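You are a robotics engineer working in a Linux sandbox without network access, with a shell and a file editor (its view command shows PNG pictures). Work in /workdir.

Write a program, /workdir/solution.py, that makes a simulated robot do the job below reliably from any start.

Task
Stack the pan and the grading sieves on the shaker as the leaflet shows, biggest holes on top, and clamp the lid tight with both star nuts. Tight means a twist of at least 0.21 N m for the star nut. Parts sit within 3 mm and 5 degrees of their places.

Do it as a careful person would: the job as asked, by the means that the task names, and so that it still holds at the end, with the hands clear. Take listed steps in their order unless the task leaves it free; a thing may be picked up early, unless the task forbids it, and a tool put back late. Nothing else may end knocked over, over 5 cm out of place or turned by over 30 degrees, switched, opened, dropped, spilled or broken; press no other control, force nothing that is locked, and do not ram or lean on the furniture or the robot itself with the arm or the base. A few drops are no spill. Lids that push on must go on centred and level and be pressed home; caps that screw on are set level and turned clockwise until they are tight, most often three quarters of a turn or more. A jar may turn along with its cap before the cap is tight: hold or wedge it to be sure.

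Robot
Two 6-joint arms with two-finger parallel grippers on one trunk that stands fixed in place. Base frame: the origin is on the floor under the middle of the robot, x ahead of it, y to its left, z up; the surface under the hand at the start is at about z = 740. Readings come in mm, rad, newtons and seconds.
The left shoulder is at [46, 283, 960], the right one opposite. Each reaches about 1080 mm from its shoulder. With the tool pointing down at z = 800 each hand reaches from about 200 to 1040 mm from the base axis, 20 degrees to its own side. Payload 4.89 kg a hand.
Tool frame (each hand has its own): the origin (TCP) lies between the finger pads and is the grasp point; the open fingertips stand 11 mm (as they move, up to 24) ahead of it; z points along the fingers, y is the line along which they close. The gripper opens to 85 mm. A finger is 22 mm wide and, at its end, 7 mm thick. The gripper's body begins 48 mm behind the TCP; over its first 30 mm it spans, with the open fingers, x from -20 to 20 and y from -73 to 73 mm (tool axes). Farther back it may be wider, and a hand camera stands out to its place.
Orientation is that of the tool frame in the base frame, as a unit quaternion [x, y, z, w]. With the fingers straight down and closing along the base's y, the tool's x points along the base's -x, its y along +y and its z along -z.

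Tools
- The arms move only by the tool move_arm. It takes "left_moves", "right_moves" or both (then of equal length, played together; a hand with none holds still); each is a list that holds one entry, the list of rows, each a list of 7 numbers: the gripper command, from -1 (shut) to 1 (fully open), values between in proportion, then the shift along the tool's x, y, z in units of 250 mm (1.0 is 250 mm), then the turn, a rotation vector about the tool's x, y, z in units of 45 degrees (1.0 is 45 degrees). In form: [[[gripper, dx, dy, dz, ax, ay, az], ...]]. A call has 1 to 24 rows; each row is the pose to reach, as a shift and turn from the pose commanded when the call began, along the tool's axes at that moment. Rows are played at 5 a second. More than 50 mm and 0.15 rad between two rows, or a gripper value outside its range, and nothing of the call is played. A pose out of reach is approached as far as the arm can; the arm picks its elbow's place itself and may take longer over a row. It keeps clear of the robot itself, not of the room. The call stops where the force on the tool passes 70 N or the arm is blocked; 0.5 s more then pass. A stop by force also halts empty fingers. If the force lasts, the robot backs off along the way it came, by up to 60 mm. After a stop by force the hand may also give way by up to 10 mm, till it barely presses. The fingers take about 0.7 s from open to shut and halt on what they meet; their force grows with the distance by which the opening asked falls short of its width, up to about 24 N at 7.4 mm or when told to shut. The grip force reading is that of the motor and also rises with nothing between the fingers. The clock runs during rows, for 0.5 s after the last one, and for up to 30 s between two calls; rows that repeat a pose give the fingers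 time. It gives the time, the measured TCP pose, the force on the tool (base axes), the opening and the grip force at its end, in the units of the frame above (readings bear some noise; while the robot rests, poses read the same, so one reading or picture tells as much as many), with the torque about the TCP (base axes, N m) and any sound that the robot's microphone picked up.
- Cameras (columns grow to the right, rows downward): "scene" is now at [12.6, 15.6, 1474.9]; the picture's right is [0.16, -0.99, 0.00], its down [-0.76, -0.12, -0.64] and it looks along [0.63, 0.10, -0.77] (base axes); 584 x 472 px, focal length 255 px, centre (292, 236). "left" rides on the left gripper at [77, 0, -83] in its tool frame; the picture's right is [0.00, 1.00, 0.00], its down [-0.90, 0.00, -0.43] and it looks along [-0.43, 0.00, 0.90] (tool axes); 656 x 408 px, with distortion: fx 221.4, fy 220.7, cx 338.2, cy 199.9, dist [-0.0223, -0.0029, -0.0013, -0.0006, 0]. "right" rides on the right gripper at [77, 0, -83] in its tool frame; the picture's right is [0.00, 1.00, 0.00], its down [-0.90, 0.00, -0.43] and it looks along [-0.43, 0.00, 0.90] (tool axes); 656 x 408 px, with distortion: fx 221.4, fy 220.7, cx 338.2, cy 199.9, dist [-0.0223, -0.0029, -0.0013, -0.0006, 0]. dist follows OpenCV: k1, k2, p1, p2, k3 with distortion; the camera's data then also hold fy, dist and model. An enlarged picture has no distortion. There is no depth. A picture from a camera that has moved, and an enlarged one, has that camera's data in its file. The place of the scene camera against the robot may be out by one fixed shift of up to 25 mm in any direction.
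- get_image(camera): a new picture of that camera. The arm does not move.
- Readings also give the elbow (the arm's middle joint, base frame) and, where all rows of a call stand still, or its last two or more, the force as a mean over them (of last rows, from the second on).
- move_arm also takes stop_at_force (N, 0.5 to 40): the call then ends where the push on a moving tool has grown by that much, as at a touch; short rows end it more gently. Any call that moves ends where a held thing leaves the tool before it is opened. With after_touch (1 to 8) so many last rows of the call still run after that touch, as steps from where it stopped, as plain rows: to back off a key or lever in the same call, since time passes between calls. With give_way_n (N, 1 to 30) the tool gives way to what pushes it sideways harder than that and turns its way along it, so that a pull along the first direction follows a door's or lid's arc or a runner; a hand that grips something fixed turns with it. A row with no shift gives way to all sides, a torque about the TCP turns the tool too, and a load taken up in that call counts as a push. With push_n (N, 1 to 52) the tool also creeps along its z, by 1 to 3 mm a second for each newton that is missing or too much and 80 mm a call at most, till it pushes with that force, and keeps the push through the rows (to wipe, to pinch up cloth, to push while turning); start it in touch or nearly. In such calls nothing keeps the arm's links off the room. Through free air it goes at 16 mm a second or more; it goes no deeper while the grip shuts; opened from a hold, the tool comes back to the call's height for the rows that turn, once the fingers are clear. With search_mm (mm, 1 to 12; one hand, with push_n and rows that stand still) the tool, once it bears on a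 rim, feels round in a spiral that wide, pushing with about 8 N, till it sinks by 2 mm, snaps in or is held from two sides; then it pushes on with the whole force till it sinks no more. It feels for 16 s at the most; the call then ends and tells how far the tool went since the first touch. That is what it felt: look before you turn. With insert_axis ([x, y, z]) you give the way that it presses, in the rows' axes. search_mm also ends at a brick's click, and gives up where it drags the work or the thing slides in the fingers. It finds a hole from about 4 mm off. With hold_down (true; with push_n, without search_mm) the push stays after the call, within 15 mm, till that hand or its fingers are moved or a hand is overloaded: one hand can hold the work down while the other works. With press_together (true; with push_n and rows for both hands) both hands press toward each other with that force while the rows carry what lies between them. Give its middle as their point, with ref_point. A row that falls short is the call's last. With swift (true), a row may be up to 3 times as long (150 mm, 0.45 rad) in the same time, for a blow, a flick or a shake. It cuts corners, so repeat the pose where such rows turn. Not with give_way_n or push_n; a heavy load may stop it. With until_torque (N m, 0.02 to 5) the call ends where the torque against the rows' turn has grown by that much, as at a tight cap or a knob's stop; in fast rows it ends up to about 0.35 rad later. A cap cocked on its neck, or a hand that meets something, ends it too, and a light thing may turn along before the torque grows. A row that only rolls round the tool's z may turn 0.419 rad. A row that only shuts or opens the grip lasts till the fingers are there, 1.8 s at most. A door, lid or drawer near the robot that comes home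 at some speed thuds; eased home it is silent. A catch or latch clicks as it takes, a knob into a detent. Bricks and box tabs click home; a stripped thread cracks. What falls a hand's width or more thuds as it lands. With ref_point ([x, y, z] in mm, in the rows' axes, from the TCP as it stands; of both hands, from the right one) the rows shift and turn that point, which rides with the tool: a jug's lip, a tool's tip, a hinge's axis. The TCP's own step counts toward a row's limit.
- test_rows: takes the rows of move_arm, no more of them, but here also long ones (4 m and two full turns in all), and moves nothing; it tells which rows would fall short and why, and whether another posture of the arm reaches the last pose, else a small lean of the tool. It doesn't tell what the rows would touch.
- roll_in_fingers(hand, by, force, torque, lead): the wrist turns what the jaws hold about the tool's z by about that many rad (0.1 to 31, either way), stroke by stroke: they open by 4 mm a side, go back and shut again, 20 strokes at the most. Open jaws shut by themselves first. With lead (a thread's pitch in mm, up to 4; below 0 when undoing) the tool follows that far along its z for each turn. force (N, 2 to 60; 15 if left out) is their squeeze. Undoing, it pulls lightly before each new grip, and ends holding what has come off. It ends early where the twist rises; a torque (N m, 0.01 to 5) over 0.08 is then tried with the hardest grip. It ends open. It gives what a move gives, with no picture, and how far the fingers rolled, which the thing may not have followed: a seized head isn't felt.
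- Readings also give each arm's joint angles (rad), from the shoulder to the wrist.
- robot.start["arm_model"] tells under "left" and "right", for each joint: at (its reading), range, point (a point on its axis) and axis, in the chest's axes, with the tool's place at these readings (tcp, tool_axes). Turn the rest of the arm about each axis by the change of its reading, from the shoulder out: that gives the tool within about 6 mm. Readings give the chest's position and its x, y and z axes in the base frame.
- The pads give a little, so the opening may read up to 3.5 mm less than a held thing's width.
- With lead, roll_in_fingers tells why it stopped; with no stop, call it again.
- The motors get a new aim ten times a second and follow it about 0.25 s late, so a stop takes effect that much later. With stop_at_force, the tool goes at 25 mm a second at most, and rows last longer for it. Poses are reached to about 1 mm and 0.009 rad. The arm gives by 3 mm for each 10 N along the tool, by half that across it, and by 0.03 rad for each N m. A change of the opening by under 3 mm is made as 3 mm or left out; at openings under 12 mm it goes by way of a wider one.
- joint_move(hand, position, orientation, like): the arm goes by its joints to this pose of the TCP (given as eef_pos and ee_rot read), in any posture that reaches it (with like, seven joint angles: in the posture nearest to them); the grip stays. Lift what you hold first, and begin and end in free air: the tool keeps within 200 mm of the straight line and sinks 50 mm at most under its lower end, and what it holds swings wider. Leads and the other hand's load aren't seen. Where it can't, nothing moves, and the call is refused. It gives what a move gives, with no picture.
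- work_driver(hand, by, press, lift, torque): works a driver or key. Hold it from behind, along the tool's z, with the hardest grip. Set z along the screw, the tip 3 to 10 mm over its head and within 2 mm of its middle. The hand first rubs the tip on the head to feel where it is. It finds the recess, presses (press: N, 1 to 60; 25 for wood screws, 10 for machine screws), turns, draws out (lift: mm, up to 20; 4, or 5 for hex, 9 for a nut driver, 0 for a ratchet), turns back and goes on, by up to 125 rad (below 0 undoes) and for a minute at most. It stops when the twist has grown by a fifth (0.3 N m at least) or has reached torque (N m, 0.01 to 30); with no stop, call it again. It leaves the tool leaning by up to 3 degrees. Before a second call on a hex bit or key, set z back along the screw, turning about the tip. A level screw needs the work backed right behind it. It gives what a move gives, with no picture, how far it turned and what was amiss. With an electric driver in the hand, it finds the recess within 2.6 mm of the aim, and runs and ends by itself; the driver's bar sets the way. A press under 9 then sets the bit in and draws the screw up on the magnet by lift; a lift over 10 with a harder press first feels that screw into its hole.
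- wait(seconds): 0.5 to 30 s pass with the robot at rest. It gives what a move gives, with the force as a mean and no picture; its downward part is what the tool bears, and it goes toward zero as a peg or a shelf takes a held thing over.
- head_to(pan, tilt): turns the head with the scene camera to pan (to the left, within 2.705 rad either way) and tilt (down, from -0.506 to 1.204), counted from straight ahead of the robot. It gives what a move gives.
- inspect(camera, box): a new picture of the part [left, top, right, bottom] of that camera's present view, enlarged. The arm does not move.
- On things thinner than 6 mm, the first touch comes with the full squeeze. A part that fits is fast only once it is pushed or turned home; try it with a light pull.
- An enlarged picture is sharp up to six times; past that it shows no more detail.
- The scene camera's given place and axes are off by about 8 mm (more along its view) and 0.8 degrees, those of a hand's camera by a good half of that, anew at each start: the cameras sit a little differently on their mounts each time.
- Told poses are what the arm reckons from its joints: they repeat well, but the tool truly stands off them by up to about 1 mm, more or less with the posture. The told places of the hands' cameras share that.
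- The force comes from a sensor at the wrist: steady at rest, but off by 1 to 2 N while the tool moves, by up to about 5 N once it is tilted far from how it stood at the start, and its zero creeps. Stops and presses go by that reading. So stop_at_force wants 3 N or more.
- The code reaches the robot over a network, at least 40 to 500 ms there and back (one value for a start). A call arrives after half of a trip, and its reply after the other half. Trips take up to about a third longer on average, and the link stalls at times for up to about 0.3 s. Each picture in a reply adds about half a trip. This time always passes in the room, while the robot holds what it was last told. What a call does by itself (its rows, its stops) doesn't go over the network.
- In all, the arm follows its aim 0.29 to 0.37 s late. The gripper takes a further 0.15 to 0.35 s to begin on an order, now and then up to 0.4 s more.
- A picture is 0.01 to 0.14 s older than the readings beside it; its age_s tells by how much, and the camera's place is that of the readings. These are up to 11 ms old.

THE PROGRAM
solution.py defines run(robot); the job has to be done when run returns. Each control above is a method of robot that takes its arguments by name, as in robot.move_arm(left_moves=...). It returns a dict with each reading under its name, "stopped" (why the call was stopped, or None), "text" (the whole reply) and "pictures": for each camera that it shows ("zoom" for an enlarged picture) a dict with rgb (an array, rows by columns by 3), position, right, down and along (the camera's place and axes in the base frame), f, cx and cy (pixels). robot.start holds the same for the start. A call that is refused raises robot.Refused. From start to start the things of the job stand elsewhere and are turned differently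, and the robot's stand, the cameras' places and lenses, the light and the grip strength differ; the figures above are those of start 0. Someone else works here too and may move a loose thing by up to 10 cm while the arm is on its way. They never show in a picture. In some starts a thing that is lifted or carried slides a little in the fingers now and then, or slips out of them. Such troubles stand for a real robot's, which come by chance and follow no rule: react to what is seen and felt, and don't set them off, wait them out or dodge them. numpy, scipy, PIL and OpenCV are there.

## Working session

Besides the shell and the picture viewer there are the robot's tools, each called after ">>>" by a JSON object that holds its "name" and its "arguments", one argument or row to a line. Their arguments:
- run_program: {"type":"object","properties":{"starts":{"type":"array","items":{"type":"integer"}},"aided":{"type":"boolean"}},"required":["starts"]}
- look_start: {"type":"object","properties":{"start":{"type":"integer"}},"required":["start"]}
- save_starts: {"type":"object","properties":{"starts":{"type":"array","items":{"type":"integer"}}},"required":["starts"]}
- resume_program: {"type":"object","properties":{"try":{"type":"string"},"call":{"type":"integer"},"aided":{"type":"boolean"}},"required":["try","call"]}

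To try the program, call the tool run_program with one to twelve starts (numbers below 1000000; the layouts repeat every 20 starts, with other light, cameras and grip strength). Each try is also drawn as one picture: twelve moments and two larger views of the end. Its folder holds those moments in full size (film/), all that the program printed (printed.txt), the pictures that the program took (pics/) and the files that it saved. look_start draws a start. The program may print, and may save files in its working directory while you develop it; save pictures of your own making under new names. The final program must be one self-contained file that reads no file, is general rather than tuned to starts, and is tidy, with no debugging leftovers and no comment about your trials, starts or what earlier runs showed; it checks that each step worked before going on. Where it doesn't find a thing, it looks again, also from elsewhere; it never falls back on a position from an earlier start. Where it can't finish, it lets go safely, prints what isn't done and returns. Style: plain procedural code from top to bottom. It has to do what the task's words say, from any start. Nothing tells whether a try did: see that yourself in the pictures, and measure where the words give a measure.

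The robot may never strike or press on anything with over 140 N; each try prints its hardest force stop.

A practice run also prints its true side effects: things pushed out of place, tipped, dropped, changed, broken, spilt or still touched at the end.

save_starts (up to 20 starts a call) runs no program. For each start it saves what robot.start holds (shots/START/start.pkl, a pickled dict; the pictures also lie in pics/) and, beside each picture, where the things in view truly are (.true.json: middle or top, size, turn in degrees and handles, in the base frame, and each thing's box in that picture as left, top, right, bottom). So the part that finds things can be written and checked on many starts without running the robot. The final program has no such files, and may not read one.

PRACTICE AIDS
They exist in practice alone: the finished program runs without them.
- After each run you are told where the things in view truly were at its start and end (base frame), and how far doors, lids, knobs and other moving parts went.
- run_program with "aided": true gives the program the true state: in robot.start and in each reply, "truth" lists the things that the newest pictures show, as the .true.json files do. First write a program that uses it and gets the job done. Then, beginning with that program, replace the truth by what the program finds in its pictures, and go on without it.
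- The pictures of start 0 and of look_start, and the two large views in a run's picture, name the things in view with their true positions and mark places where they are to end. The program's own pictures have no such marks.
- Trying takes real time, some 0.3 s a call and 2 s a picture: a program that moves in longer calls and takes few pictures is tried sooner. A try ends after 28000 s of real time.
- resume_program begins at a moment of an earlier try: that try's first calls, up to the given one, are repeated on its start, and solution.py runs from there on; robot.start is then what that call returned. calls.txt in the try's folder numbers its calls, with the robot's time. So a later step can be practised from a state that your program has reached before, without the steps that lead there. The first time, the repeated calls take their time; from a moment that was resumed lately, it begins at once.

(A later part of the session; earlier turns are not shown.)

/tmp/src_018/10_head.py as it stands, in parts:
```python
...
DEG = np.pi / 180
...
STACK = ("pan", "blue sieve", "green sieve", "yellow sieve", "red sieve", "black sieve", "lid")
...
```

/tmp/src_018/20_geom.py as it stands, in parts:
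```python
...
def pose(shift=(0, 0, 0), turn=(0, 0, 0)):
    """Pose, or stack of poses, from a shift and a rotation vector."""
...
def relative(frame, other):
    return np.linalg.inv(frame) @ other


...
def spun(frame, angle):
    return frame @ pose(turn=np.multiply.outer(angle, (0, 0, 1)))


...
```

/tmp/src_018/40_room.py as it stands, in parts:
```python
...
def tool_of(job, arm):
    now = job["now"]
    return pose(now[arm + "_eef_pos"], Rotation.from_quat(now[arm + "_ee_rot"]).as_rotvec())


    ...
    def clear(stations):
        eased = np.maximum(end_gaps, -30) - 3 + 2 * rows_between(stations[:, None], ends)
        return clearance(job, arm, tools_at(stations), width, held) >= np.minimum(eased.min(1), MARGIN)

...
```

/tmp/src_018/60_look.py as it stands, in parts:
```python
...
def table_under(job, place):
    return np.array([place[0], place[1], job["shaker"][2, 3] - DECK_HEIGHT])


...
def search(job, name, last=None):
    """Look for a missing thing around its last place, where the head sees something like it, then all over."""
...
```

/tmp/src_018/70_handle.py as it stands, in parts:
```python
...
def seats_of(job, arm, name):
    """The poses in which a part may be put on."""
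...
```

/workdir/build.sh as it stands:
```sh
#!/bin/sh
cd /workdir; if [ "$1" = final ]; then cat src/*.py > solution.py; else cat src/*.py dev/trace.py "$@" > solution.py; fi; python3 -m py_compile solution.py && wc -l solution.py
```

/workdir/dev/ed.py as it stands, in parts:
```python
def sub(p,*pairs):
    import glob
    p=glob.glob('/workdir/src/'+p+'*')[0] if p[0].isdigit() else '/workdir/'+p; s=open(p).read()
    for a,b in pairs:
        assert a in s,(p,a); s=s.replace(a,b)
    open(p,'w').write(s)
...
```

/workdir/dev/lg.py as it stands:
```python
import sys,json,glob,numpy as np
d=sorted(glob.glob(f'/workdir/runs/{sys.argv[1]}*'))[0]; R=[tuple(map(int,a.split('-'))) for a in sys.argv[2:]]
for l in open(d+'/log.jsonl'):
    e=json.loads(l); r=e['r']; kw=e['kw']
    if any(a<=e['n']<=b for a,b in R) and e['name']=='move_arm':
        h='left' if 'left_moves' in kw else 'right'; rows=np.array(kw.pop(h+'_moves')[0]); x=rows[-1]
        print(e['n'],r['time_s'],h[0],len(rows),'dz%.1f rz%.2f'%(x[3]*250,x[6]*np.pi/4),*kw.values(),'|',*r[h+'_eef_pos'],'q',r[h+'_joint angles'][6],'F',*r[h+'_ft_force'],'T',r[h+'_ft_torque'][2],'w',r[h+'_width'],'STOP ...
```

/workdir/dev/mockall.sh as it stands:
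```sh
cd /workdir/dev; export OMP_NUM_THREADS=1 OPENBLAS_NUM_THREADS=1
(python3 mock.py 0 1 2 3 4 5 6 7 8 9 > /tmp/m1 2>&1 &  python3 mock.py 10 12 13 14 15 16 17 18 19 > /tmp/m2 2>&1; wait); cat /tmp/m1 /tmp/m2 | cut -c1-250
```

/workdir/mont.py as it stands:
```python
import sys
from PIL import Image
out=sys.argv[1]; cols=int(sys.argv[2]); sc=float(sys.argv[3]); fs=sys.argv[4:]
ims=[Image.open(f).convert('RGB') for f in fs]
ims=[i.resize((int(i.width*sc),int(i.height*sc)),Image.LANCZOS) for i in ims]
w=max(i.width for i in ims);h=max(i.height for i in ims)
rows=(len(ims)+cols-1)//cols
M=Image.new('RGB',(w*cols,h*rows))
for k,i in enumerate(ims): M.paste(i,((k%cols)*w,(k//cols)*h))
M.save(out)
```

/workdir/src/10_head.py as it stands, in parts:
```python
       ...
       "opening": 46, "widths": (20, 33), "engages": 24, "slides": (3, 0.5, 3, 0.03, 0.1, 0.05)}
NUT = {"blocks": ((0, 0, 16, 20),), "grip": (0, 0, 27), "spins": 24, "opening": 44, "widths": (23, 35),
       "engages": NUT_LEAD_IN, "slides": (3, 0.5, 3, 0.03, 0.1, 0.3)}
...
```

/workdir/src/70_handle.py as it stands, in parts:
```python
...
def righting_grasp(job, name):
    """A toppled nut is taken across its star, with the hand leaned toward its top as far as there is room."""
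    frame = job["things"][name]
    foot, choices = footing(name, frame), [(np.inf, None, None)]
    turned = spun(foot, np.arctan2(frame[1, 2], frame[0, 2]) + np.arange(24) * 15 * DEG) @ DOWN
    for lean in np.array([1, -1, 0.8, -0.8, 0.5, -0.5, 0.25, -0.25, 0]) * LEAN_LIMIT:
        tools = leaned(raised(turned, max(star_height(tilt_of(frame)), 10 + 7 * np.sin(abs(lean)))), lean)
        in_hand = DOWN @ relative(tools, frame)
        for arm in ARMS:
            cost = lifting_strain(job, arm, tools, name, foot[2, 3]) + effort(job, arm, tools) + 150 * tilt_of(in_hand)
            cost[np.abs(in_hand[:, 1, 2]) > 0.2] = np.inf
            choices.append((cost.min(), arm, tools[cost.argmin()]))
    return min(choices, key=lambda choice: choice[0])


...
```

```bash
cd /workdir && awk -F'#' '{split($2,a," "); if (a[1]>=33 && a[1]<=82) print}' runs/018_start9/trace.txt | cut -c1-200 | grep -v "assign\|guesses\|best_grasp" | head -80; grep calibrate runs/018_start9/trace.txt | cut -c1-200
```

```text
  60.1 #33  calibrate ( right) -> ( ) bias [ 1.7 -0.6  0.2] corr [ -3.5  -4.  -11.7] [ 5.1 -5.   2.7] shaker <[770.  138.9 784.9] y-0.5 t0.0> cpu 3.1
  60.1 #33 survey () -> None {'blue sieve': '[961.  102.9]', 'green sieve': '[ 652.  -131.1]', 'yellow sieve': '[583.  465.9]', 'pan': '[ 628.  -278.1]', 'black sieve': '[640.  279.9]', 'red sieve': '
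  60.1 #33 > free_nuts ()
  60.1 #33 free_nuts () -> None  
  60.1 #33 > bring_in ( pan)
  68.6 #34  travel ( right <[ 592.7 -242.7  845.9] y-135.0 t0.0> 26) -> True  
  68.6 #36  fit_lying (pan) -> (<[ 621.4 -273.8  740.8] y0.0 t0.4> 0.71) TRUE [622.0, -273.0] [740.0, 774.0] y179.0 t0 
  68.6 #36  ring_name ( [ 621.4 -273.8  740.8]) -> pan  
  68.6 #36  locate ( right pan) -> True  
  77.8 #40  take ( right pan <[ 586.3 -238.5  776. ] y-135.0 t0.4>) -> True z 846.3 F [-0.1, 0.6, -1.9] T -0.01 w 4.0 41.5 
  80.6 #41  travel ( right <[596.6 127.3 847.9] y-75.5 t0.0>) -> True  
  80.6 #42  fit_thing (pan) -> (<[644.3 140.4 811.9] y59.4 t0.5> 0.87) TRUE [644.0, 141.0] [810.0, 845.0] y-121.0 t0 
  80.6 #42  check_hold ( right) -> True <[ 0.6 50.  34.6] y-135.0 t0.7> 
  83.4 #44  fit_thing (pan) -> (<[769.3 138.3 812.5] y59.4 t0.2> 0.78) TRUE [768.0, 140.0] [811.0, 845.0] y-121.0 t0 
  83.4 #44  check_hold ( right) -> True <[ 0.5 50.  34.6] y-135.0 t0.6> 
  85.9 #46  ! stopped stopped in row 9 (right hand): the force on the tool changed by as much as was asked; the 
  88.3 #47  fit_thing (pan) -> (<[770.4 138.4 787.6] y59.7 t0.8> 0.81) TRUE [769.0, 140.0] [786.0, 821.0] y-121.0 t1 
  88.3 #47  check_hold ( right) -> True <[ 0.4 49.9 34.4] y-135.0 t0.5> 
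  88.3 #47  height_over ( right <[770.  138.9 784.9] y59.5 t0.0>) -> 3.03  
  88.3 #47  height_over ( right <[770.  138.9 794.9] y59.5 t0.0>) -> -6.97  
  92.0 #50  ! stopped stopped in row 9 (right hand): the force on the tool changed by as much as was asked; the 
  94.4 #51  fit_thing (pan) -> (<[771.2 139.  788.6] y59.6 t0.5> 0.84) TRUE [770.0, 140.0] [786.0, 822.0] y-121.0 t1 
  94.4 #51  check_hold ( right) -> True <[ 0.5 49.9 34.4] y-135.0 t0.5> 
  94.4 #51  height_over ( right <[770.  138.9 784.9] y59.5 t0.0>) -> 3.82  
  94.4 #51  height_over ( right <[771.1 138.9 794.9] y59.5 t0.0>) -> -6.18  
  98.0 #54  ! stopped stopped in row 7 (right hand): the force on the tool changed by as much as was asked; the 
 100.1 #55  fit_thing (pan) -> (<[769.5 138.7 790.2] y59.6 t0.2> 0.80) TRUE [769.0, 140.0] [789.0, 823.0] y-121.0 t0 
 100.1 #55  check_hold ( right) -> True <[ 0.5 49.9 34.4] y-135.0 t0.6> 
 100.1 #55  height_over ( right <[770.  138.9 784.9] y59.5 t0.0>) -> 5.29  
 100.1 #55  height_over ( right <[768.9 138.9 794.9] y59.5 t0.0>) -> -4.71  
 103.5 #58  ! stopped stopped in row 6 (right hand): the force on the tool changed by as much as was asked; the 
 105.4 #59  fit_thing (pan) -> (<[770.  139.5 790.6] y59.6 t0.3> 0.81) TRUE [769.0, 141.0] [789.0, 823.0] y-121.0 t0 
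 105.4 #59  check_hold ( right) -> True <[ 0.5 49.9 34.4] y-135.0 t0.6> 
 105.4 #59  height_over ( right <[770.  138.9 784.9] y59.5 t0.0>) -> 5.52  
 105.4 #59  height_over ( right <[770.  140.  794.9] y59.5 t0.0>) -> -4.48  
 108.9 #62  ! stopped stopped in row 7 (right hand): the force on the tool changed by as much as was asked; the 
 111.0 #63  fit_thing (pan) -> (<[770.2 137.7 789.9] y59.7 t0.1> 0.83) TRUE [769.0, 139.0] [788.0, 823.0] y-121.0 t0 
 111.0 #63  check_hold ( right) -> True <[ 0.5 49.9 34.5] y-135.0 t0.6> 
 111.0 #63  height_over ( right <[770.  138.9 784.9] y59.5 t0.0>) -> 4.97  
 111.0 #63  height_over ( right <[770.  137.8 794.9] y59.5 t0.0>) -> -5.03  
 114.6 #66  ! stopped stopped in row 7 (right hand): the force on the tool changed by as much as was asked; the 
 116.7 #67  fit_thing (pan) -> (<[769.9 138.4 790. ] y59.6 t0.3> 0.81) TRUE [769.0, 140.0] [788.0, 823.0] y-121.0 t0 
 116.7 #67  check_hold ( right) -> True <[ 0.5 49.9 34.5] y-135.0 t0.6> 
 116.7 #67  height_over ( right <[770.  138.9 784.9] y59.5 t0.0>) -> 5.09  
 116.7 #67  height_over ( right <[770.  138.9 794.9] y59.5 t0.0>) -> -4.91  
 120.1 #70  ! stopped stopped in row 8 (right hand): the force on the tool changed by as much as was asked; the 
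 122.3 #71  fit_thing (pan) -> (<[771.  140.1 790.4] y59.5 t0.3> 0.83) TRUE [770.0, 141.0] [788.0, 824.0] y-121.0 t1 
 122.3 #71  check_hold ( right) -> True <[ 0.4 50.  34.4] y-135.0 t0.6> 
 122.3 #71  height_over ( right <[770.  138.9 784.9] y59.5 t0.0>) -> 5.41  
 122.3 #71  height_over ( right <[771.5 140.4 794.9] y59.5 t0.0>) -> -4.59  
 125.7 #74  ! stopped stopped in row 7 (right hand): the force on the tool changed by as much as was asked; the 
 127.8 #75  fit_thing (pan) -> (<[769.4 137.7 790.4] y59.6 t0.5> 0.81) TRUE [768.0, 139.0] [789.0, 823.0] y-121.0 t0 
 127.8 #75  check_hold ( right) -> True <[ 0.5 49.9 34.5] y-135.0 t0.6> 
 127.8 #75  height_over ( right <[770.  138.9 784.9] y59.5 t0.0>) -> 5.58  
 127.8 #75  height_over ( right <[768.5 137.4 794.9] y59.5 t0.0>) -> -4.42  
 131.1 #78  ! stopped stopped in row 12 (right hand): the force on the tool changed by as much as was asked; the
 134.1 #79  fit_thing (pan) -> (<[771.1 137.6 786.3] y59.3 t0.1> 0.79) TRUE [770.0, 139.0] [784.0, 819.0] y-121.0 t0 
 134.1 #79  check_hold ( right) -> True <[ 0.6 49.9 34.5] y-135.0 t0.6> 
 134.1 #79  height_over ( right <[770.  138.9 784.9] y59.5 t0.0>) -> 1.35  
 134.1 #79 bring_in ( pan) -> (right <[770.  138.9 784.9] y59.5 t0.0>)  cpu 5.2
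 137.9 #82 fit_thing (pan) -> (<[770.9 137.6 785.8] y59.2 t0.4> 0.85) TRUE [770.0, 139.0] [784.0, 818.0] y-121.0 t0 
 137.9 #82 sits_right ( right pan) -> True  
 137.9 #82 > bring_in ( blue sieve)
   5.5 #4  > calibrate ( left)
  29.6 #18  calibrate ( left) -> ( ) bias [-0.6 -0.1  0.7] corr [ 2.3  4.  -2.3] [-3.5 -2.1  1.4] shaker <[769.4 139.7 783.9] y-0.2 t0.0> cpu 3.3
  29.6 #18  > calibrate ( right)
  60.1 #33  calibrate ( right) -> ( ) bias [ 1.7 -0.6  0.2] corr [ -3.5  -4.  -11.7] [ 5.1 -5.   2.7] shaker <[770.  138.9 784.9] y-0.5 t0.0> cpu 3.1
```

```bash
cd /workdir && python3 dev/lg.py 018_start9 43-80 | cut -c1-160; python3 - <<'E'
import json
L=[json.loads(l) for l in open('/workdir/runs/018_start22/log.jsonl')]
for n in (47,50,65,68,80,81,82,83,84,85,86,104):
    r=L[n]['r']
    print(n,L[n]['name'],r.get('time_s'),[(t['name'][-5:],t['centre'],t.get('tilt'),t.get('foot_top_z')) for t in r.get('truth',[]) if abs(t['centre'][0]-770)<30 and abs(t['centre'][1]-40)<30 and 'tilt' in t])
E
```

```text
43 83.4 r 7 dz-1.1 rz-0.00 | 721.3 125.8 847.0 q 1.854 F -0.7 0.2 -1.5 T -0.01 w 4.0 
45 85.9 r 6 dz17.5 rz-0.00 5 | 722.0 125.8 829.5 q 1.848 F -0.1 0.2 -1.2 T 0.01 w 4.0 
46 88.3 r 12 dz11.0 rz0.01 3 | 722.2 126.2 822.5 q 1.852 F 1.1 -0.1 -1.5 T -0.04 w 4.0 STOP
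48 90.5 r 4 dz-7.0 rz0.00 | 721.9 125.9 829.3 q 1.848 F -0.2 0.3 -1.5 T 0.0 w 4.0 
49 92.0 r 3 dz0.2 rz0.00 5 | 722.6 125.9 829.1 q 1.859 F -0.2 0.2 -1.1 T -0.01 w 4.0 
50 94.4 r 12 dz11.0 rz-0.01 3 | 722.6 126.4 822.4 q 1.852 F -0.2 -0.6 -0.6 T -0.03 w 4.0 STOP
52 96.6 r 4 dz-6.2 rz0.00 | 722.4 126.7 829.1 q 1.852 F -0.2 0.1 -1.4 T -0.03 w 4.0 
53 98.0 r 3 dz-0.1 rz-0.00 5 | 720.6 126.0 828.8 q 1.85 F 0.2 0.3 -1.8 T 0.0 w 4.0 
54 100.1 r 11 dz10.6 rz0.00 3 | 721.4 125.9 824.5 q 1.852 F 1.4 -0.4 -0.6 T -0.03 w 4.0 STOP
56 102.1 r 3 dz-4.7 rz-0.00 | 720.2 126.0 829.5 q 1.852 F 0.0 0.0 -1.4 T -0.01 w 4.0 
57 103.5 r 3 dz0.4 rz-0.00 5 | 722.0 127.2 828.9 q 1.852 F 0.0 0.5 -1.4 T 0.0 w 4.0 
58 105.4 r 11 dz10.8 rz-0.00 3 | 722.3 127.0 824.8 q 1.852 F -0.1 0.5 -1.0 T -0.01 w 4.0 STOP
60 107.5 r 3 dz-4.5 rz-0.00 | 721.8 127.9 829.5 q 1.854 F 0.0 0.3 -1.6 T -0.02 w 4.0 
61 108.9 r 3 dz0.4 rz-0.00 5 | 722.1 124.8 828.8 q 1.85 F 0.2 0.4 -1.6 T -0.01 w 4.0 
62 111.0 r 11 dz10.6 rz-0.00 3 | 722.1 125.0 824.2 q 1.848 F 1.7 1.2 -0.7 T 0.04 w 4.0 STOP
64 113.2 r 4 dz-5.0 rz-0.00 | 721.8 124.9 829.2 q 1.85 F 0.3 0.4 -1.7 T -0.01 w 4.0 
65 114.6 r 3 dz-0.1 rz-0.00 5 | 721.7 125.8 829.7 q 1.85 F 0.0 0.0 -1.7 T -0.02 w 4.0 
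66 116.7 r 12 dz11.4 rz-0.00 3 | 722.0 125.8 824.4 q 1.85 F 0.3 0.0 -1.5 T -0.01 w 4.0 STOP
68 118.7 r 3 dz-4.9 rz-0.00 | 722.0 125.6 828.7 q 1.85 F -0.4 -0.3 -1.7 T -0.01 w 4.0 
69 120.1 r 3 dz-0.5 rz-0.00 5 | 722.5 127.9 829.2 q 1.855 F 0.3 -0.4 -1.6 T -0.01 w 4.0 
70 122.3 r 12 dz11.0 rz0.00 3 | 722.7 127.3 824.3 q 1.854 F 0.4 -0.6 -0.2 T -0.05 w 4.0 STOP
72 124.3 r 3 dz-4.6 rz-0.00 | 722.4 128.3 828.9 q 1.854 F -0.1 0.2 -1.5 T -0.01 w 4.0 
73 125.7 r 3 dz-0.3 rz0.00 5 | 720.8 124.8 829.2 q 1.85 F 0.1 0.0 -1.7 T -0.01 w 4.0 
74 127.8 r 12 dz11.0 rz0.00 3 | 721.5 125.0 825.1 q 1.85 F 1.0 0.4 0.3 T 0.01 w 4.0 STOP
76 129.7 r 3 dz-4.4 rz0.00 | 720.3 124.8 829.7 q 1.85 F 0.1 -0.2 -1.4 T -0.02 w 4.0 
77 131.1 r 3 dz0.4 rz0.00 5 | 723.1 124.1 829.1 q 1.848 F 0.0 -0.1 -1.8 T 0.0 w 4.0 
78 134.1 r 12 dz10.8 rz0.00 3 | 722.8 125.2 820.4 q 1.857 F 0.3 0.5 0.2 T 0.05 w 4.0 STOP
80 136.5 r 3 dz0.0 rz0.00 | 722.8 125.2 820.4 q 1.857 F -0.3 0.0 0.3 T 0.01 w 22.1 
47 inspect None [('h pan', [770.0, 40.0, 802.0], 1, [784.0, 820.0])]
50 inspect None [('h pan', [770.0, 40.0, 801.0], 0, [784.0, 818.0])]
65 inspect None [('h pan', [770.0, 41.0, 802.0], 0, [784.0, 819.0]), ('sieve', [770.0, 41.0, 830.0], 0, [812.0, 847.0])]
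68 inspect None [('h pan', [770.0, 41.0, 801.0], 0, [784.0, 818.0]), ('sieve', [770.0, 41.0, 829.0], 0, [812.0, 846.0])]
80 inspect None [('h pan', [770.0, 41.0, 801.0], 0, [784.0, 818.0]), ('sieve', [770.0, 41.0, 829.0], 0, [812.0, 846.0]), ('sieve', [770.0, 40.0, 884.0], 1, [866.0, 902.0])]
81 move_arm 159.3 [('h pan', [770.0, 41.0, 801.0], 0, [784.0, 818.0]), ('sieve', [770.0, 41.0, 829.0], 0, [812.0, 846.0]), ('sieve', [770.0, 40.0, 866.0], 0, [849.0, 884.0])]
82 move_arm 162.5 [('h pan', [770.0, 41.0, 801.0], 0, [784.0, 818.0]), ('sieve', [770.0, 41.0, 829.0], 0, [812.0, 847.0]), ('sieve', [770.0, 40.0, 858.0], 0, [840.0, 875.0])]
83 inspect None [('h pan', [770.0, 40.0, 802.0], 0, [785.0, 819.0]), ('sieve', [771.0, 39.0, 834.0], 4, [813.0, 855.0]), ('sieve', [770.0, 41.0, 863.0], 5, [840.0, 887.0])]
84 move_arm 165.1 [('h pan', [770.0, 42.0, 805.0], 4, [782.0, 827.0]), ('sieve', [771.0, 35.0, 835.0], 9, [810.0, 860.0]), ('sieve', [770.0, 40.0, 863.0], 9, [835.0, 890.0])]
85 move_arm 166.6 [('h pan', [770.0, 42.0, 805.0], 4, [782.0, 827.0]), ('sieve', [771.0, 35.0, 835.0], 9, [810.0, 860.0]), ('sieve', [770.0, 40.0, 863.0], 9, [835.0, 890.0])]
86 inspect None [('h pan', [770.0, 42.0, 805.0], 4, [782.0, 827.0]), ('sieve', [771.0, 35.0, 835.0], 9, [810.0, 860.0]), ('sieve', [770.0, 40.0, 863.0], 9, [835.0, 890.0])]
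104 inspect None [('h pan', [770.0, 42.0, 804.0], 3, [784.0, 825.0]), ('sieve', [771.0, 35.0, 835.0], 10, [808.0, 862.0])]
```

```bash
cd /workdir && awk -F'#' '{split($2,a," "); if (a[1]>=243 && a[1]<=258) print}' runs/018_start18/trace.txt | cut -c1-200 | head -40; ls runs/018_start18/pics | tail -32 | head -12; cat dev/ov.py
```

```text
 415.5 #244  DROP first nut 4 13 [644.7, -115.3, 948.2]
 415.5 #244  travel ( right <[ 661.2   22.  1025.8] y75.2 t0.0>) -> False  
 415.5 #244  > put_down ( right)
 419.0 #247   guesses [(0.11, 696, 15, 960)]
 419.0 #248   fit_lying (first nut) -> (<[696.7  15.9 960.8] y0.0 t0.0> 0.00)  
 419.0 #248   locate ( right first nut) -> False  
 419.0 #248   > search ( first nut [ 643.7 -118.1  739.8])
 425.5 #249    travel ( right <[ 645.  -115.4 1048.8] y-112.7 t0.0> 30) -> True  
 425.5 #250    guesses [(0.47, 633, 75, 739), (0.35, 543, -404, 739), (0.09, 1026, -233, 783)]
 425.5 #251    fit_lying (first nut) -> (<[631.1  89.7 755.2] y-53.5 t88.5> 0.75)  cpu 4.4
 425.5 #251    assign () -> () [('second nut', 0.43)] 
 425.5 #251    locate ( right first nut) -> True  cpu 4.8
 425.5 #251   search ( first nut [ 643.7 -118.1  739.8]) -> None  cpu 4.8
 425.5 #251  put_down ( right) -> None  cpu 5.6
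 425.5 #251 bring_in ( first nut) -> (right None)  cpu 9.5
 425.5 #251 > bring_in ( first nut)
 425.5 #251  best_grasp ( first nut) -> (inf None None)  
 425.5 #251  > search ( first nut [632.5  76.3 739.8])
 432.8 #252   travel ( right <[ 633.1   79.3 1048.8] y-99.1 t0.0> 30) -> True  
 432.8 #253   guesses [(0.63, 634, 78, 739), (0.48, 724, 87, 960), (0.15, 811, 6, 739), (0.12, 850, -38, 739), (0.12, 796, 21, 783)]
 432.8 #254   fit_lying (first nut) -> (<[631.6  91.3 756. ] y-114.6 t88.0> 0.70)  cpu 4.6
 432.8 #254   assign () -> () [('second nut', 0.28)] 
 432.8 #254   locate ( right first nut) -> True  cpu 4.9
 432.8 #254  search ( first nut [632.5  76.3 739.8]) -> None  cpu 5.0
 432.8 #254  best_grasp ( first nut) -> (inf None None)  
 432.8 #254  > search ( first nut [632.9  77.9 739.8])
 439.3 #255   travel ( right <[ 633.5   80.9 1048.8] y-99.0 t0.0> 30) -> True  
 439.3 #256   guesses [(0.64, 634, 79, 739), (0.49, 724, 88, 960), (0.17, 811, 4, 739), (0.11, 793, 22, 783)]
 439.3 #257   fit_lying (first nut) -> (<[631.6  91.3 755.6] y-115.9 t89.4> 0.77)  cpu 4.5
 439.3 #257   assign () -> () [('second nut', 0.28)] 
 439.3 #257   locate ( right first nut) -> True  cpu 4.9
 439.3 #257  search ( first nut [632.9  77.9 739.8]) -> None  cpu 4.9
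 439.3 #257  best_grasp ( first nut) -> (inf None None)  
 439.3 #257  > search ( first nut [633.   77.9 739.8])
 445.8 #258   travel ( right <[ 633.6   80.9 1048.8] y-99.0 t0.0> 30) -> True  
305_right.json
305_right.png
306_zoom.json
306_zoom.png
309_right.json
309_right.png
310_zoom.json
310_zoom.png
312_right.json
312_right.png
313_zoom.json
313_zoom.png
from data import *
def fits(run):
    d=sorted(glob.glob(f'/workdir/runs/{run}*'),key=len)[0]; f=open(d+'/fits.pkl','rb')
    ns=[e['n'] for e in map(json.loads,open(d+'/log.jsonl')) if e['name'] in('inspect','get_image')]
    ps=[p for p in sorted(glob.glob(d+'/pics/*.png')) if '/000_' not in p]
    zs=[p for p in ps if 'zoom' in p]; zn=[e['n'] for e in map(json.loads,open(d+'/log.jsonl')) if e['name']=='inspect']
    M=dict(zip(zn,zs))
    while True:
        try: n,v,a,r=pickle.load(f)
        except EOFError: return
        if n in M: v=dict(v,edges={}); v['rgb']=cv2.imread(M[n])[...,::-1].copy(); yield n,v,a,r
def overlay(v,name,F):
    im=v['rgb'][...,::-1].copy(); im=(255*(im/255.)**.6).astype(np.uint8); o=unhidden(v,outline_of(name,relative(F,v['camera'])[:3,3]),F)
    for u in drawn(v,o,F)[0]: cv2.circle(im,tuple((u*16).astype(int).tolist()),12,(255,0,255),-1,cv2.LINE_AA,4)
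    return im
def sheet(ims,cols=3,scale=1):
    def box(i):
        k=min(656/i.shape[1],410/i.shape[0]); i=cv2.resize(i,None,fx=k,fy=k,interpolation=cv2.INTER_AREA)[:410,:656]; o=np.zeros((410,656,3),np.uint8); o[:i.shape[0],:i.shape[1]]=i; return o
    ims=[box(i) for i in ims]; ims+=[ims[0]*0]*(-len(ims)%cols)
    cv2.imwrite('/tmp/a.png',cv2.resize(np.vstack([np.hstack(ims[k:k+cols]) for k in range(0,len(ims),cols)]),None,fx=scale,fy=scale,interpolation=cv2.INTER_AREA))
if __name__=='__main__':
    import os
    if os.path.exists('/tmp/a.png'): os.remove('/tmp/a.png')
    ids=list(map(int,sys.argv[2:])); D={n:overlay(v,a[0],r[0]) for n,v,a,r in fits(sys.argv[1]) if n in ids}
    sheet(list(D.values()),min(len(D),3 if len(D)!=4 else 2),.9)
```

```bash
cd /workdir && python3 mont.py /tmp/a.png 2 1.0 runs/018_start18/pics/309_right.png runs/018_start18/pics/310_zoom.png
```

```text
(no output)
```

View /tmp/a.png

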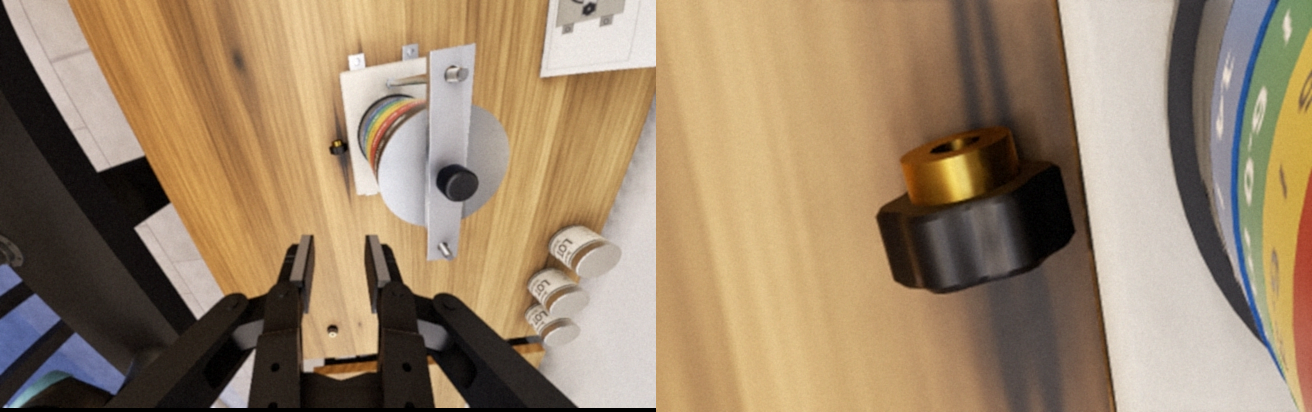

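```bash
cd /workdir && for s in 7 1 20; do echo == $s; awk -F'#' '{split($2,a," "); if (a[1]>=43 && a[1]<=107) print}' runs/018_start$s/trace.txt | awk '/put_down.*None/{exit} {print}' | grep -v "travel\|assign" | cut -c8-170 | head -42; done
```

```text
== 7
#43  DROP pan 1 10 [506.4, -131.5, 846.6]
#43  > put_down ( right)
#46   guesses [(0.68, 493, -4, 740), (0.46, 490, -1, 774), (0.18, 562, -274, 740), (0.1, 631, -7, 774), (0.1, 550, -244, 774)]
#47   fit_lying (pan) -> (<[478.9   3.5 741.7] y0.0 t0.6> 0.41) TRUE [478.0, 6.0] [740.0, 774.0] y-4.0 t0 cpu 2.1
#48   fit_lying (pan) -> (<[481.3   2.  745.5] y0.0 t6.7> 0.44) TRUE [478.0, 6.0] [740.0, 774.0] y-4.0 t0 cpu 2.0
#49   fit_lying (pan) -> (<[ 559.6 -271.3  740.2] y0.0 t0.1> 0.20) TRUE [553.0, -261.0] [734.0, 820.0] y-87.0 t28 
#50   fit_lying (pan) -> (<[640.1  -8.  774.3] y-0.0 t0.0> 0.15) TRUE [478.0, 6.0] [740.0, 774.0] y-4.0 t0 cpu 1.6
#50   locate ( right pan) -> False  cpu 6.9
#50   > search ( pan [ 554.8 -144.6  740.3])
#52    guesses [(0.8, 493, -1, 740), (0.55, 574, -157, 740), (0.49, 490, -1, 774), (0.26, 550, -265, 740), (0.2, 574, -178, 774)]
#53    fit_lying (pan) -> (<[477.6   5.6 741. ] y-0.1 t0.8> 0.55) TRUE [478.0, 6.0] [740.0, 774.0] y-4.0 t0 cpu 2.8
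#53    ring_name ( [477.6   5.6 741. ]) -> black sieve  
#54    fit_lying (pan) -> (<[ 568.8 -180.   742.9] y0.0 t0.1> 0.70) TRUE [568.0, -181.0] [740.0, 774.0] y-62.0 t0 cpu 1.6
#54    ring_name ( [ 568.8 -180.   742.9]) -> green sieve  
#55    fit_lying (pan) -> (<[481.4   4.8 747.7] y-0.6 t2.9> 0.60) TRUE [478.0, 6.0] [740.0, 774.0] y-4.0 t0 cpu 2.9
#55    ring_name ( [481.4   4.8 747.7]) -> black sieve  
#56    fit_lying (pan) -> (<[ 555.9 -249.3  768.3] y-7.5 t27.8> 0.45) TRUE [553.0, -261.0] [734.0, 820.0] y-87.0 t28 cpu 2.5
#56    locate ( right pan) -> False  cpu 10.2
#61    guesses [(0.55, 593, 235, 740), (0.31, 497, 19, 740), (0.21, 914, 337, 740), (0.19, 596, 235, 774), (0.18, 497, 28, 774)]
#62    fit_lying (pan) -> (<[593.2 236.3 740.3] y-0.0 t0.0> 0.29) TRUE [591.0, 242.0] [740.0, 781.0] y102.0 t0 cpu 2.8
#63    fit_lying (pan) -> (<[478.9   6.6 741.5] y0.7 t0.4> 0.75) TRUE [478.0, 6.0] [740.0, 774.0] y-4.0 t0 cpu 2.4
#63    ring_name ( [478.9   6.6 741.5]) -> black sieve  
#64    fit_lying (pan) -> (<[913.4 334.3 739.9] y-0.0 t0.6> 0.12) TRUE [778.0, 208.0] [740.0, 774.0] y83.0 t0 cpu 2.6
#65    fit_lying (pan) -> (<[597.5 234.2 776.4] y0.0 t0.1> 0.17) TRUE [591.0, 242.0] [740.0, 781.0] y102.0 t0 cpu 2.9
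#65    locate ( left pan) -> False  cpu 11.1
#68    guesses [(0.52, 803, -328, 740), (0.52, 782, -325, 774), (0.41, 1010, -382, 793), (0.29, 1013, -772, 774), (0.27, 1001, -748, 793)]
#69    fit_lying (pan) -> (<[ 788.  -324.5  748.5] y0.1 t4.8> 0.49) TRUE [784.0, -323.0] [740.0, 774.0] y-169.0 t0 cpu 2.7
#70    fit_lying (pan) -> (<[ 784.3 -323.7  741.3] y0.1 t0.5> 0.55) TRUE [784.0, -323.0] [740.0, 774.0] y-169.0 t0 cpu 2.4
#70    ring_name ( [ 784.3 -323.7  741.3]) -> red sieve  
#71    fit_lying (pan) -> (<[1016.4 -386.6  793.7] y0.1 t0.2> 0.17) TRUE [1030.0, -380.0] [740.0, 815.0] y-92.0 t0 cpu 3.1
#72    fit_lying (pan) -> (<[1009.9 -775.2  774.4] y0.0 t0.3> 0.17) TRUE [1050.0, -500.0] [740.0, 815.0] y-102.0 t0 cpu 1.9
#72    locate ( right pan) -> False  cpu 10.5
#75    guesses [(0.53, 485, 15, 740), (0.35, 584, 225, 740), (0.28, 479, 18, 774), (0.16, 647, 48, 793), (0.13, 242, -47, 740)]
#76    fit_lying (pan) -> (<[478.2   8.5 741.9] y-0.2 t0.5> 0.38) TRUE [478.0, 6.0] [740.0, 774.0] y-4.0 t0 cpu 2.2
#77    fit_lying (pan) -> (<[584.7 231.8 740.3] y0.0 t0.2> 0.33) TRUE [591.0, 242.0] [740.0, 781.0] y102.0 t0 cpu 3.2
#78    fit_lying (pan) -> (<[478.4  10.2 747.7] y0.1 t5.0> 0.52) TRUE [478.0, 6.0] [740.0, 774.0] y-4.0 t0 cpu 2.1
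#79    fit_lying (pan) -> (<[648.1  46.8 797.1] y-0.2 t0.5> 0.39) TRUE [797.0, 50.0] [740.0, 760.0] y-107.0 t0 cpu 1.7
#79    locate ( left pan) -> False  cpu 9.6
#81    guesses [(0.5, 604, 230, 740), (0.28, 673, 44, 793), (0.23, 790, 197, 774), (0.17, 784, 185, 740), (0.15, 625, 224, 774)]
#82    fit_lying (pan) -> (<[604.8 231.3 740.3] y-0.1 t0.2> 0.27) TRUE [591.0, 242.0] [740.0, 781.0] y102.0 t0 cpu 2.3
#83    fit_lying (pan) -> (<[676.3  44.9 793.9] y0.1 t1.7> 0.27) TRUE [797.0, 50.0] [740.0, 760.0] y-107.0 t0 cpu 2.9
#84    fit_lying (pan) -> (<[778.7 206.7 742.2] y0.0 t0.3> 0.78) TRUE [778.0, 208.0] [740.0, 774.0] y83.0 t0 cpu 1.8
== 1
#43  DROP pan 2 8 [565.6, 91.3, 844.9]
#43  > put_down ( right)
#46   guesses [(0.24, 691, 146, 792), (0.18, 268, -60, 739), (0.16, 268, 173, 739), (0.16, 682, 2, 739), (0.14, 661, 20, 773)]
#47   fit_lying (pan) -> (<[698.7 144.1 781.8] y0.0 t2.2> 0.33) TRUE [655.0, 4.0] [730.0, 828.0] y68.0 t32 cpu 2.9
#48   fit_lying (pan) -> (<[268.8 -56.3 739.5] y-0.0 t0.5> 0.13) TRUE [538.0, -91.0] [740.0, 774.0] y-29.0 t0 cpu 2.5
#49   fit_lying (pan) -> (<[269.5 173.4 739.3] y-0.0 t0.1> 0.10) TRUE [516.0, 304.0] [740.0, 774.0] y-124.0 t0 cpu 1.7
#50   fit_lying (pan) -> (<[690.6 -14.2 718.9] y11.7 t17.5> 0.26) TRUE [655.0, 4.0] [730.0, 828.0] y68.0 t32 cpu 1.1
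#50   locate ( right pan) -> False  cpu 8.6
#50   > search ( pan [614.8  99.7 739.4])
#52    guesses [(0.46, 529, 293, 739), (0.3, 718, 140, 792), (0.27, 655, 2, 739), (0.26, 259, -33, 739), (0.26, 532, 284, 773)]
#53    fit_lying (pan) -> (<[514.5 301.8 739.9] y0.8 t3.1> 0.62) TRUE [516.0, 304.0] [740.0, 774.0] y-124.0 t0 cpu 1.5
#53    ring_name ( [514.5 301.8 739.9]) -> black sieve  
#54    fit_lying (pan) -> (<[712.4 143.6 791.3] y0.5 t2.8> 0.34) TRUE [655.0, 4.0] [730.0, 828.0] y68.0 t32 cpu 2.9
#55    fit_lying (pan) -> (<[654.5  15.6 767. ] y4.2 t31.4> 0.68) TRUE [655.0, 4.0] [730.0, 828.0] y68.0 t32 cpu 2.5
#55    ring_name ( [654.5  15.6 767. ]) -> pan  
#55    locate ( right pan) -> True  cpu 7.4
#55   search ( pan [614.8  99.7 739.4]) -> None  cpu 7.4
== 20
#43  DROP pan 3 10 [494.6, -5.3, 847.4]
#43  > put_down ( right)
#46   guesses [(0.21, 639, 89, 793), (0.13, 873, -222, 793)]
#47   fit_lying (pan) -> (<[645.9  88.2 783.9] y0.3 t2.1> 0.31) TRUE [506.0, 179.0] [740.0, 774.0] y75.0 t0 cpu 2.5
#48   fit_lying (pan) -> (<[ 868.8 -219.3  793.4] y0.0 t0.4> 0.20) TRUE [732.0, -218.0] [740.0, 774.0] y21.0 t0 cpu 1.1
#48   locate ( right pan) -> False  cpu 4.0
#48   > search ( pan [544.6  -5.2 740.5])
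#50    guesses [(0.72, 516, 173, 740), (0.39, 510, 173, 774), (0.27, 645, 86, 793), (0.26, 492, -123, 740), (0.15, 498, -102, 774)]
#51    fit_lying (pan) -> (<[505.5 178.  742.1] y0.1 t0.5> 0.48) TRUE [506.0, 179.0] [740.0, 774.0] y75.0 t0 cpu 1.8
#52    fit_lying (pan) -> (<[508.3 174.7 750.1] y-0.2 t4.0> 0.49) TRUE [506.0, 179.0] [740.0, 774.0] y75.0 t0 cpu 1.8
#53    fit_lying (pan) -> (<[659.   89.4 793.6] y-0.1 t1.4> 0.30) TRUE [818.0, 119.0] [740.0, 774.0] y83.0 t0 cpu 3.1
#54    fit_lying (pan) -> (<[ 500.9 -109.5  761.5] y9.5 t25.7> 0.77) TRUE [494.0, -115.0] [730.0, 822.0] y95.0 t26 cpu 1.5
#54    ring_name ( [ 500.9 -109.5  761.5]) -> pan  
#54    locate ( right pan) -> True  cpu 8.7
#54   search ( pan [544.6  -5.2 740.5]) -> None  cpu 8.7
```

```bash
cd /workdir && cat > dev/catches.py <<'E'
import json,glob,sys,re,numpy as np
np.set_printoptions(suppress=True,precision=1)
tot={}; ang=[]
for d in sorted(sum([glob.glob(f'/workdir/runs/{a}*') for a in sys.argv[1:]],[])):
    try: L=[json.loads(l) for l in open(d+'/log.jsonl')]; T=open(d+'/trace.txt').read().split('\n')
    except Exception: continue
    seq=[]; name=''; prev=False
    def flush():
        if not seq: return
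        kind='nut' if name in('first','second') else name if name in ('pan','lid') else 'sieve'
        tot.setdefault(kind,[]).append(len(seq))
        if len(seq)>1 and seq[-1][0]<3:
            s=[]
            for h,p,F in seq[:-1]:
                to=seq[-1][1]-p; c=to@F/np.linalg.norm(to)/max(np.linalg.norm(F),1e-6); ang.append((np.linalg.norm(F),c,np.linalg.norm(to)))
                s.append('h%.1f F%s to%s'%(h,F,to))
            if len(sys.argv)<4: print(d[-11:],name,*s[:3])
    for l in T:
        m=re.search(r'> bring_in \( (\w+)',l)
        if m: flush(); seq=[]; name=m[1]
        m=re.search(r'#(\d+) +height_over \( (\w+).*-> ([-\d.]+)',l)
        if m and prev:
            n=int(m[1])
            while L[n]['name']!='move_arm': n-=1
            a,b=L[n-1]['r'],L[n]['r']
            if m[2]+'_eef_pos' in a: seq.append((float(m[3]),np.array(a[m[2]+'_eef_pos'][:2]),np.subtract(b[m[2]+'_ft_force'],a[m[2]+'_ft_force'])[:2]))
        prev='check_hold' in l
    flush()
for k,v in tot.items(): print(k,np.bincount(v))
A=np.array(ang)
for lo,hi in((0,.5),(.5,.8),(.8,1.2),(1.2,9)):
    m=(A[:,0]>=lo)&(A[:,0]<hi); print(lo,hi,m.sum(),'mean cos %.2f, share>0 %.2f'%(np.nanmean(A[m,1]),(A[m,1]>0).mean()))
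E
python3 dev/catches.py 014 015 016 017 018 2>/dev/null
```

```text
sieve [  0 149   3   4   1   2]
pan [ 0 26  1  5  3  0  0  0  0  1]
lid [ 0 28  0  0  0  1]
nut [ 0 26  1  2  1  1]
0 0.5 24 mean cos 0.23, share>0 0.58
0.5 0.8 16 mean cos 0.45, share>0 0.75
0.8 1.2 15 mean cos 0.46, share>0 0.80
1.2 9 11 mean cos 0.58, share>0 0.91
```

```bash
cd /workdir/dev && cat ed.py | head -30; python3 - <<'E'
from ed import *
sub('70',('''    """A toppled nut is taken across its star, with the hand leaned toward its top as far as there is room."""''',
'''    """A toppled nut is taken across its star, with the hand leaned toward its top as far as there is room.

    Where no finger fits beside the star, it is taken by its two ends.
    """'''),
('''            cost[np.abs(in_hand[:, 1, 2]) > 0.2] = np.inf
''','''            endwise = np.abs(in_hand[:, 1, 2])
            cost += np.select([endwise < 0.2, endwise > 0.98], [0, 20], np.inf)
'''))
sub('10',('"opening": 44, "widths": (23, 35),','"opening": 44, "widths": (16, 35),'))
E
grep "calibrate.*->" ../runs/018_start18/trace.txt | cut -c1-200; grep -n "" ../runs/018_start18/calls.txt | sed -n '248,254p' | cut -c1-150; grep "sits_right\|second nut" ../runs/018_start18/trace.txt | cut -c1-140 | tail -12; grep "fit_thing (lid" ../runs/018_start18/trace.txt | tail -1 | cut -c1-150
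```

```text
def sub(p,*pairs):
    import glob
    p=glob.glob('/workdir/src/'+p+'*')[0] if p[0].isdigit() else '/workdir/'+p; s=open(p).read()
    for a,b in pairs:
        assert a in s,(p,a); s=s.replace(a,b)
    open(p,'w').write(s)
def redef(p,name,new):
    import glob,re
    p=glob.glob('/workdir/src/'+p+'*')[0]; s=open(p).read(); i=s.index('def '+name+'('); j=s.find('\n\n\n',i)
    open(p,'w').write(s[:i]+new.strip('\n')+(s[j:] if j>0 else '\n'))
  28.4 #18  calibrate ( left) -> ( ) bias [ 0.7 -0.1 -0.2] corr [-1.4  0.5  0.3] [-3.9 -7.7  4.1] shaker <[719.6  89.9 784. ] y-0.1 t0.0> cpu 3.4
  57.1 #33  calibrate ( right) -> ( ) bias [-1.   1.2  0.3] corr [-0.7 -6.6 -1.7] [-8.2 -1.5 -1.4] shaker <[720.9  92.2 783.8] y0.2 t0.0> cpu 3.2
248:248 419.5 s inspect
249:249 425.5 s move_arm
250:250 425.6 s get_image
251:251 426.0 s inspect
252:252 432.8 s move_arm
253:253 432.8 s get_image
254:254 433.2 s inspect
 432.8 #254   assign () -> () [('second nut', 0.28)] 
 439.3 #257   assign () -> () [('second nut', 0.28)] 
 445.8 #260   assign () -> () [('second nut', 0.29)] 
 452.5 #263   assign () -> () [('second nut', 0.28)] 
 459.0 #266   assign () -> () [('second nut', 0.29)] 
 465.2 #269   assign () -> () [('second nut', 0.3)] 
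 471.7 #272   assign () -> () [('second nut', 0.3)] 
 478.2 #275   assign () -> () [('second nut', 0.29)] 
 484.6 #278   assign () -> () [('second nut', 0.29)] 
 491.4 #281   assign () -> () [('second nut', 0.29)] 
 497.9 #284   assign () -> () [('second nut', 0.3)] 
 504.4 #287   assign () -> () [('second nut', 0.27)] 
 390.2 #233 fit_thing (lid) -> (<[719.5  90.3 952.8] y89.9 t0.3> 0.75) TRUE [720.0, 90.0] [952.0, 993.0] y-90.0 t0 
```

```bash
cd /workdir && cat > dev/mkresume.py <<'E'
# writes dev/x_resume.py: carries on with the nuts from a moment of a traced run
import sys,re
T=open(f'/workdir/runs/{sys.argv[1]}/trace.txt').read(); C={}
for m in re.finditer(r'calibrate \( (\w+)\) -> .*?bias (\[.*?\]) corr (\[.*?\]) (\[.*?\]) shaker <(\[.*?\]) y([-\d.]+)',T):
    C[m[1]]=[list(map(float,m[k][1:-1].split())) for k in (2,3,4,5)]+[float(m[6])]
open('/workdir/dev/x_resume.py','w').write('''
_C = %r
def survey(job):
    for arm, (b, t, r, s, y) in _C.items():
        h = job[arm]; h["bias"] = np.array(b); h["correction"] = pose(t, np.array(r) / 1000); h["shaker"] = spun(pose(s), y * DEG)
        h["mount"] = relative(tool_of(job, arm), pose(-h["bias"]) @ tool_of(job, arm) @ h["mount"]); h["width"] = job["now"][arm + "_width"]
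    job["shaker"] = h["shaker"].copy()
    for n in STACK: job["things"][n] = seats_of(job, "left", n)[0]; job["done"].append(n)
    job["first places"] = table_under(job, job["shaker"][:3, 3]) + np.array([(-40, -360, 0), (-170, -200, 0), (-170, 120, 0), (-120, 380, 0), (60, 200, 0), (110, -260, 0)])
def free_nuts(job): pass
def stack_up(job): pass
_run2 = run
def run(robot):
    s = robot.wait(seconds=0.5); s["pictures"] = {c: robot.get_image(camera=c)["pictures"][c] for c in ("scene", "left", "right")}
    robot.start.clear(); robot.start.update(s); _run2(robot)
'''%C)
E
python3 dev/mkresume.py 018_start18 && ./build.sh dev/x_resume.py && cd dev && sh mockall.sh 2>&1 | tail -5; for s in 1 2 3 4; do python3 mock2.py $s 2>&1 | tail -1; done
```

```text
1586 solution.py
15 [670. -10.] 469s cpu 2s 6 6 50 pan:R blu:R gre:R yel:L red:R bla:R lid:L fir:L sec:R []
16 [620. -60.] 454s cpu 1s 6 6 50 pan:R blu:L gre:L yel:L red:R bla:R lid:L fir:R sec:R []
17 [620.  40.] 459s cpu 1s 6 6 50 pan:R blu:L gre:L yel:L red:L bla:L lid:L fir:L sec:R []
18 [720.  90.] 471s cpu 1s 6 6 50 pan:R blu:L gre:L yel:L red:R bla:R lid:L fir:R sec:L []
19 [620.  40.] 461s cpu 2s 6 6 50 pan:R blu:L gre:L yel:L red:L bla:L lid:L fir:L sec:R []
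17 [-242  -20] 49s cpu0 L t90/45 >[-155  -60] L t0/0 []
7 [-248 -462] 48s cpu0 R t90/45 >[-148 -254] R t0/0 []
6 [-129  302] 69s cpu0 L t180/45 >[-104  250] L t90/45 >[-138  206] L t0/0 []
18 [  -8 -189] 70s cpu0 R t180/45 >[-110 -179] R t90/45 >[-123 -176] R t0/0 []
```

>>> {"name": "resume_program", "arguments": {
  "try": "018_start18",
  "call": 249,
  "aided": true
}}

```text
start 18: the program ran to its end; ended at 983 s after 247 calls; force stops 0; side effects: none; picture: runs/019_start18/film.png
truly, at the start (base frame, mm): catch pan middle [684.0, -277.0, 757.0], turned -82.0 degrees; grading sieve middle [784.0, 294.0, 757.0], turned 90.0 degrees; grading sieve middle [545.0, -124.0, 757.0], turned -13.0 degrees; grading sieve middle [600.0, 469.0, 757.0], turned -169.0 degrees; grading sieve middle [831.0, -172.0, 757.0], turned -117.0 degrees; grading sieve middle [552.0, 212.0, 757.0], turned 46.0 degrees; clamp lid middle [810.0, 456.0, 760.0], turned -154.0 degrees; star nut middle [860.0, -30.0, 750.0], turned 0.0 degrees; star nut middle [598.0, 33.0, 750.0], turned -53.0 degrees
truly, at the end (base frame, mm): catch pan middle [720.0, 90.0, 801.0], turned -21.0 degrees; grading sieve middle [720.0, 90.0, 829.0], turned 147.0 degrees; grading sieve middle [721.0, 90.0, 857.0], turned -62.0 degrees; grading sieve middle [721.0, 90.0, 885.0], turned 132.0 degrees; grading sieve middle [720.0, 90.0, 913.0], turned -99.0 degrees; grading sieve middle [720.0, 90.0, 941.0], turned 17.0 degrees; clamp lid middle [720.0, 91.0, 973.0], turned -90.0 degrees; star nut middle [720.0, 20.0, 980.0], turned -24.0 degrees; star nut middle [720.0, 160.0, 980.0], turned 108.0 degrees
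The first nut holds 0.32 N m.
The second nut holds 0.37 N m.
real 885 s, cpu 100 s
```

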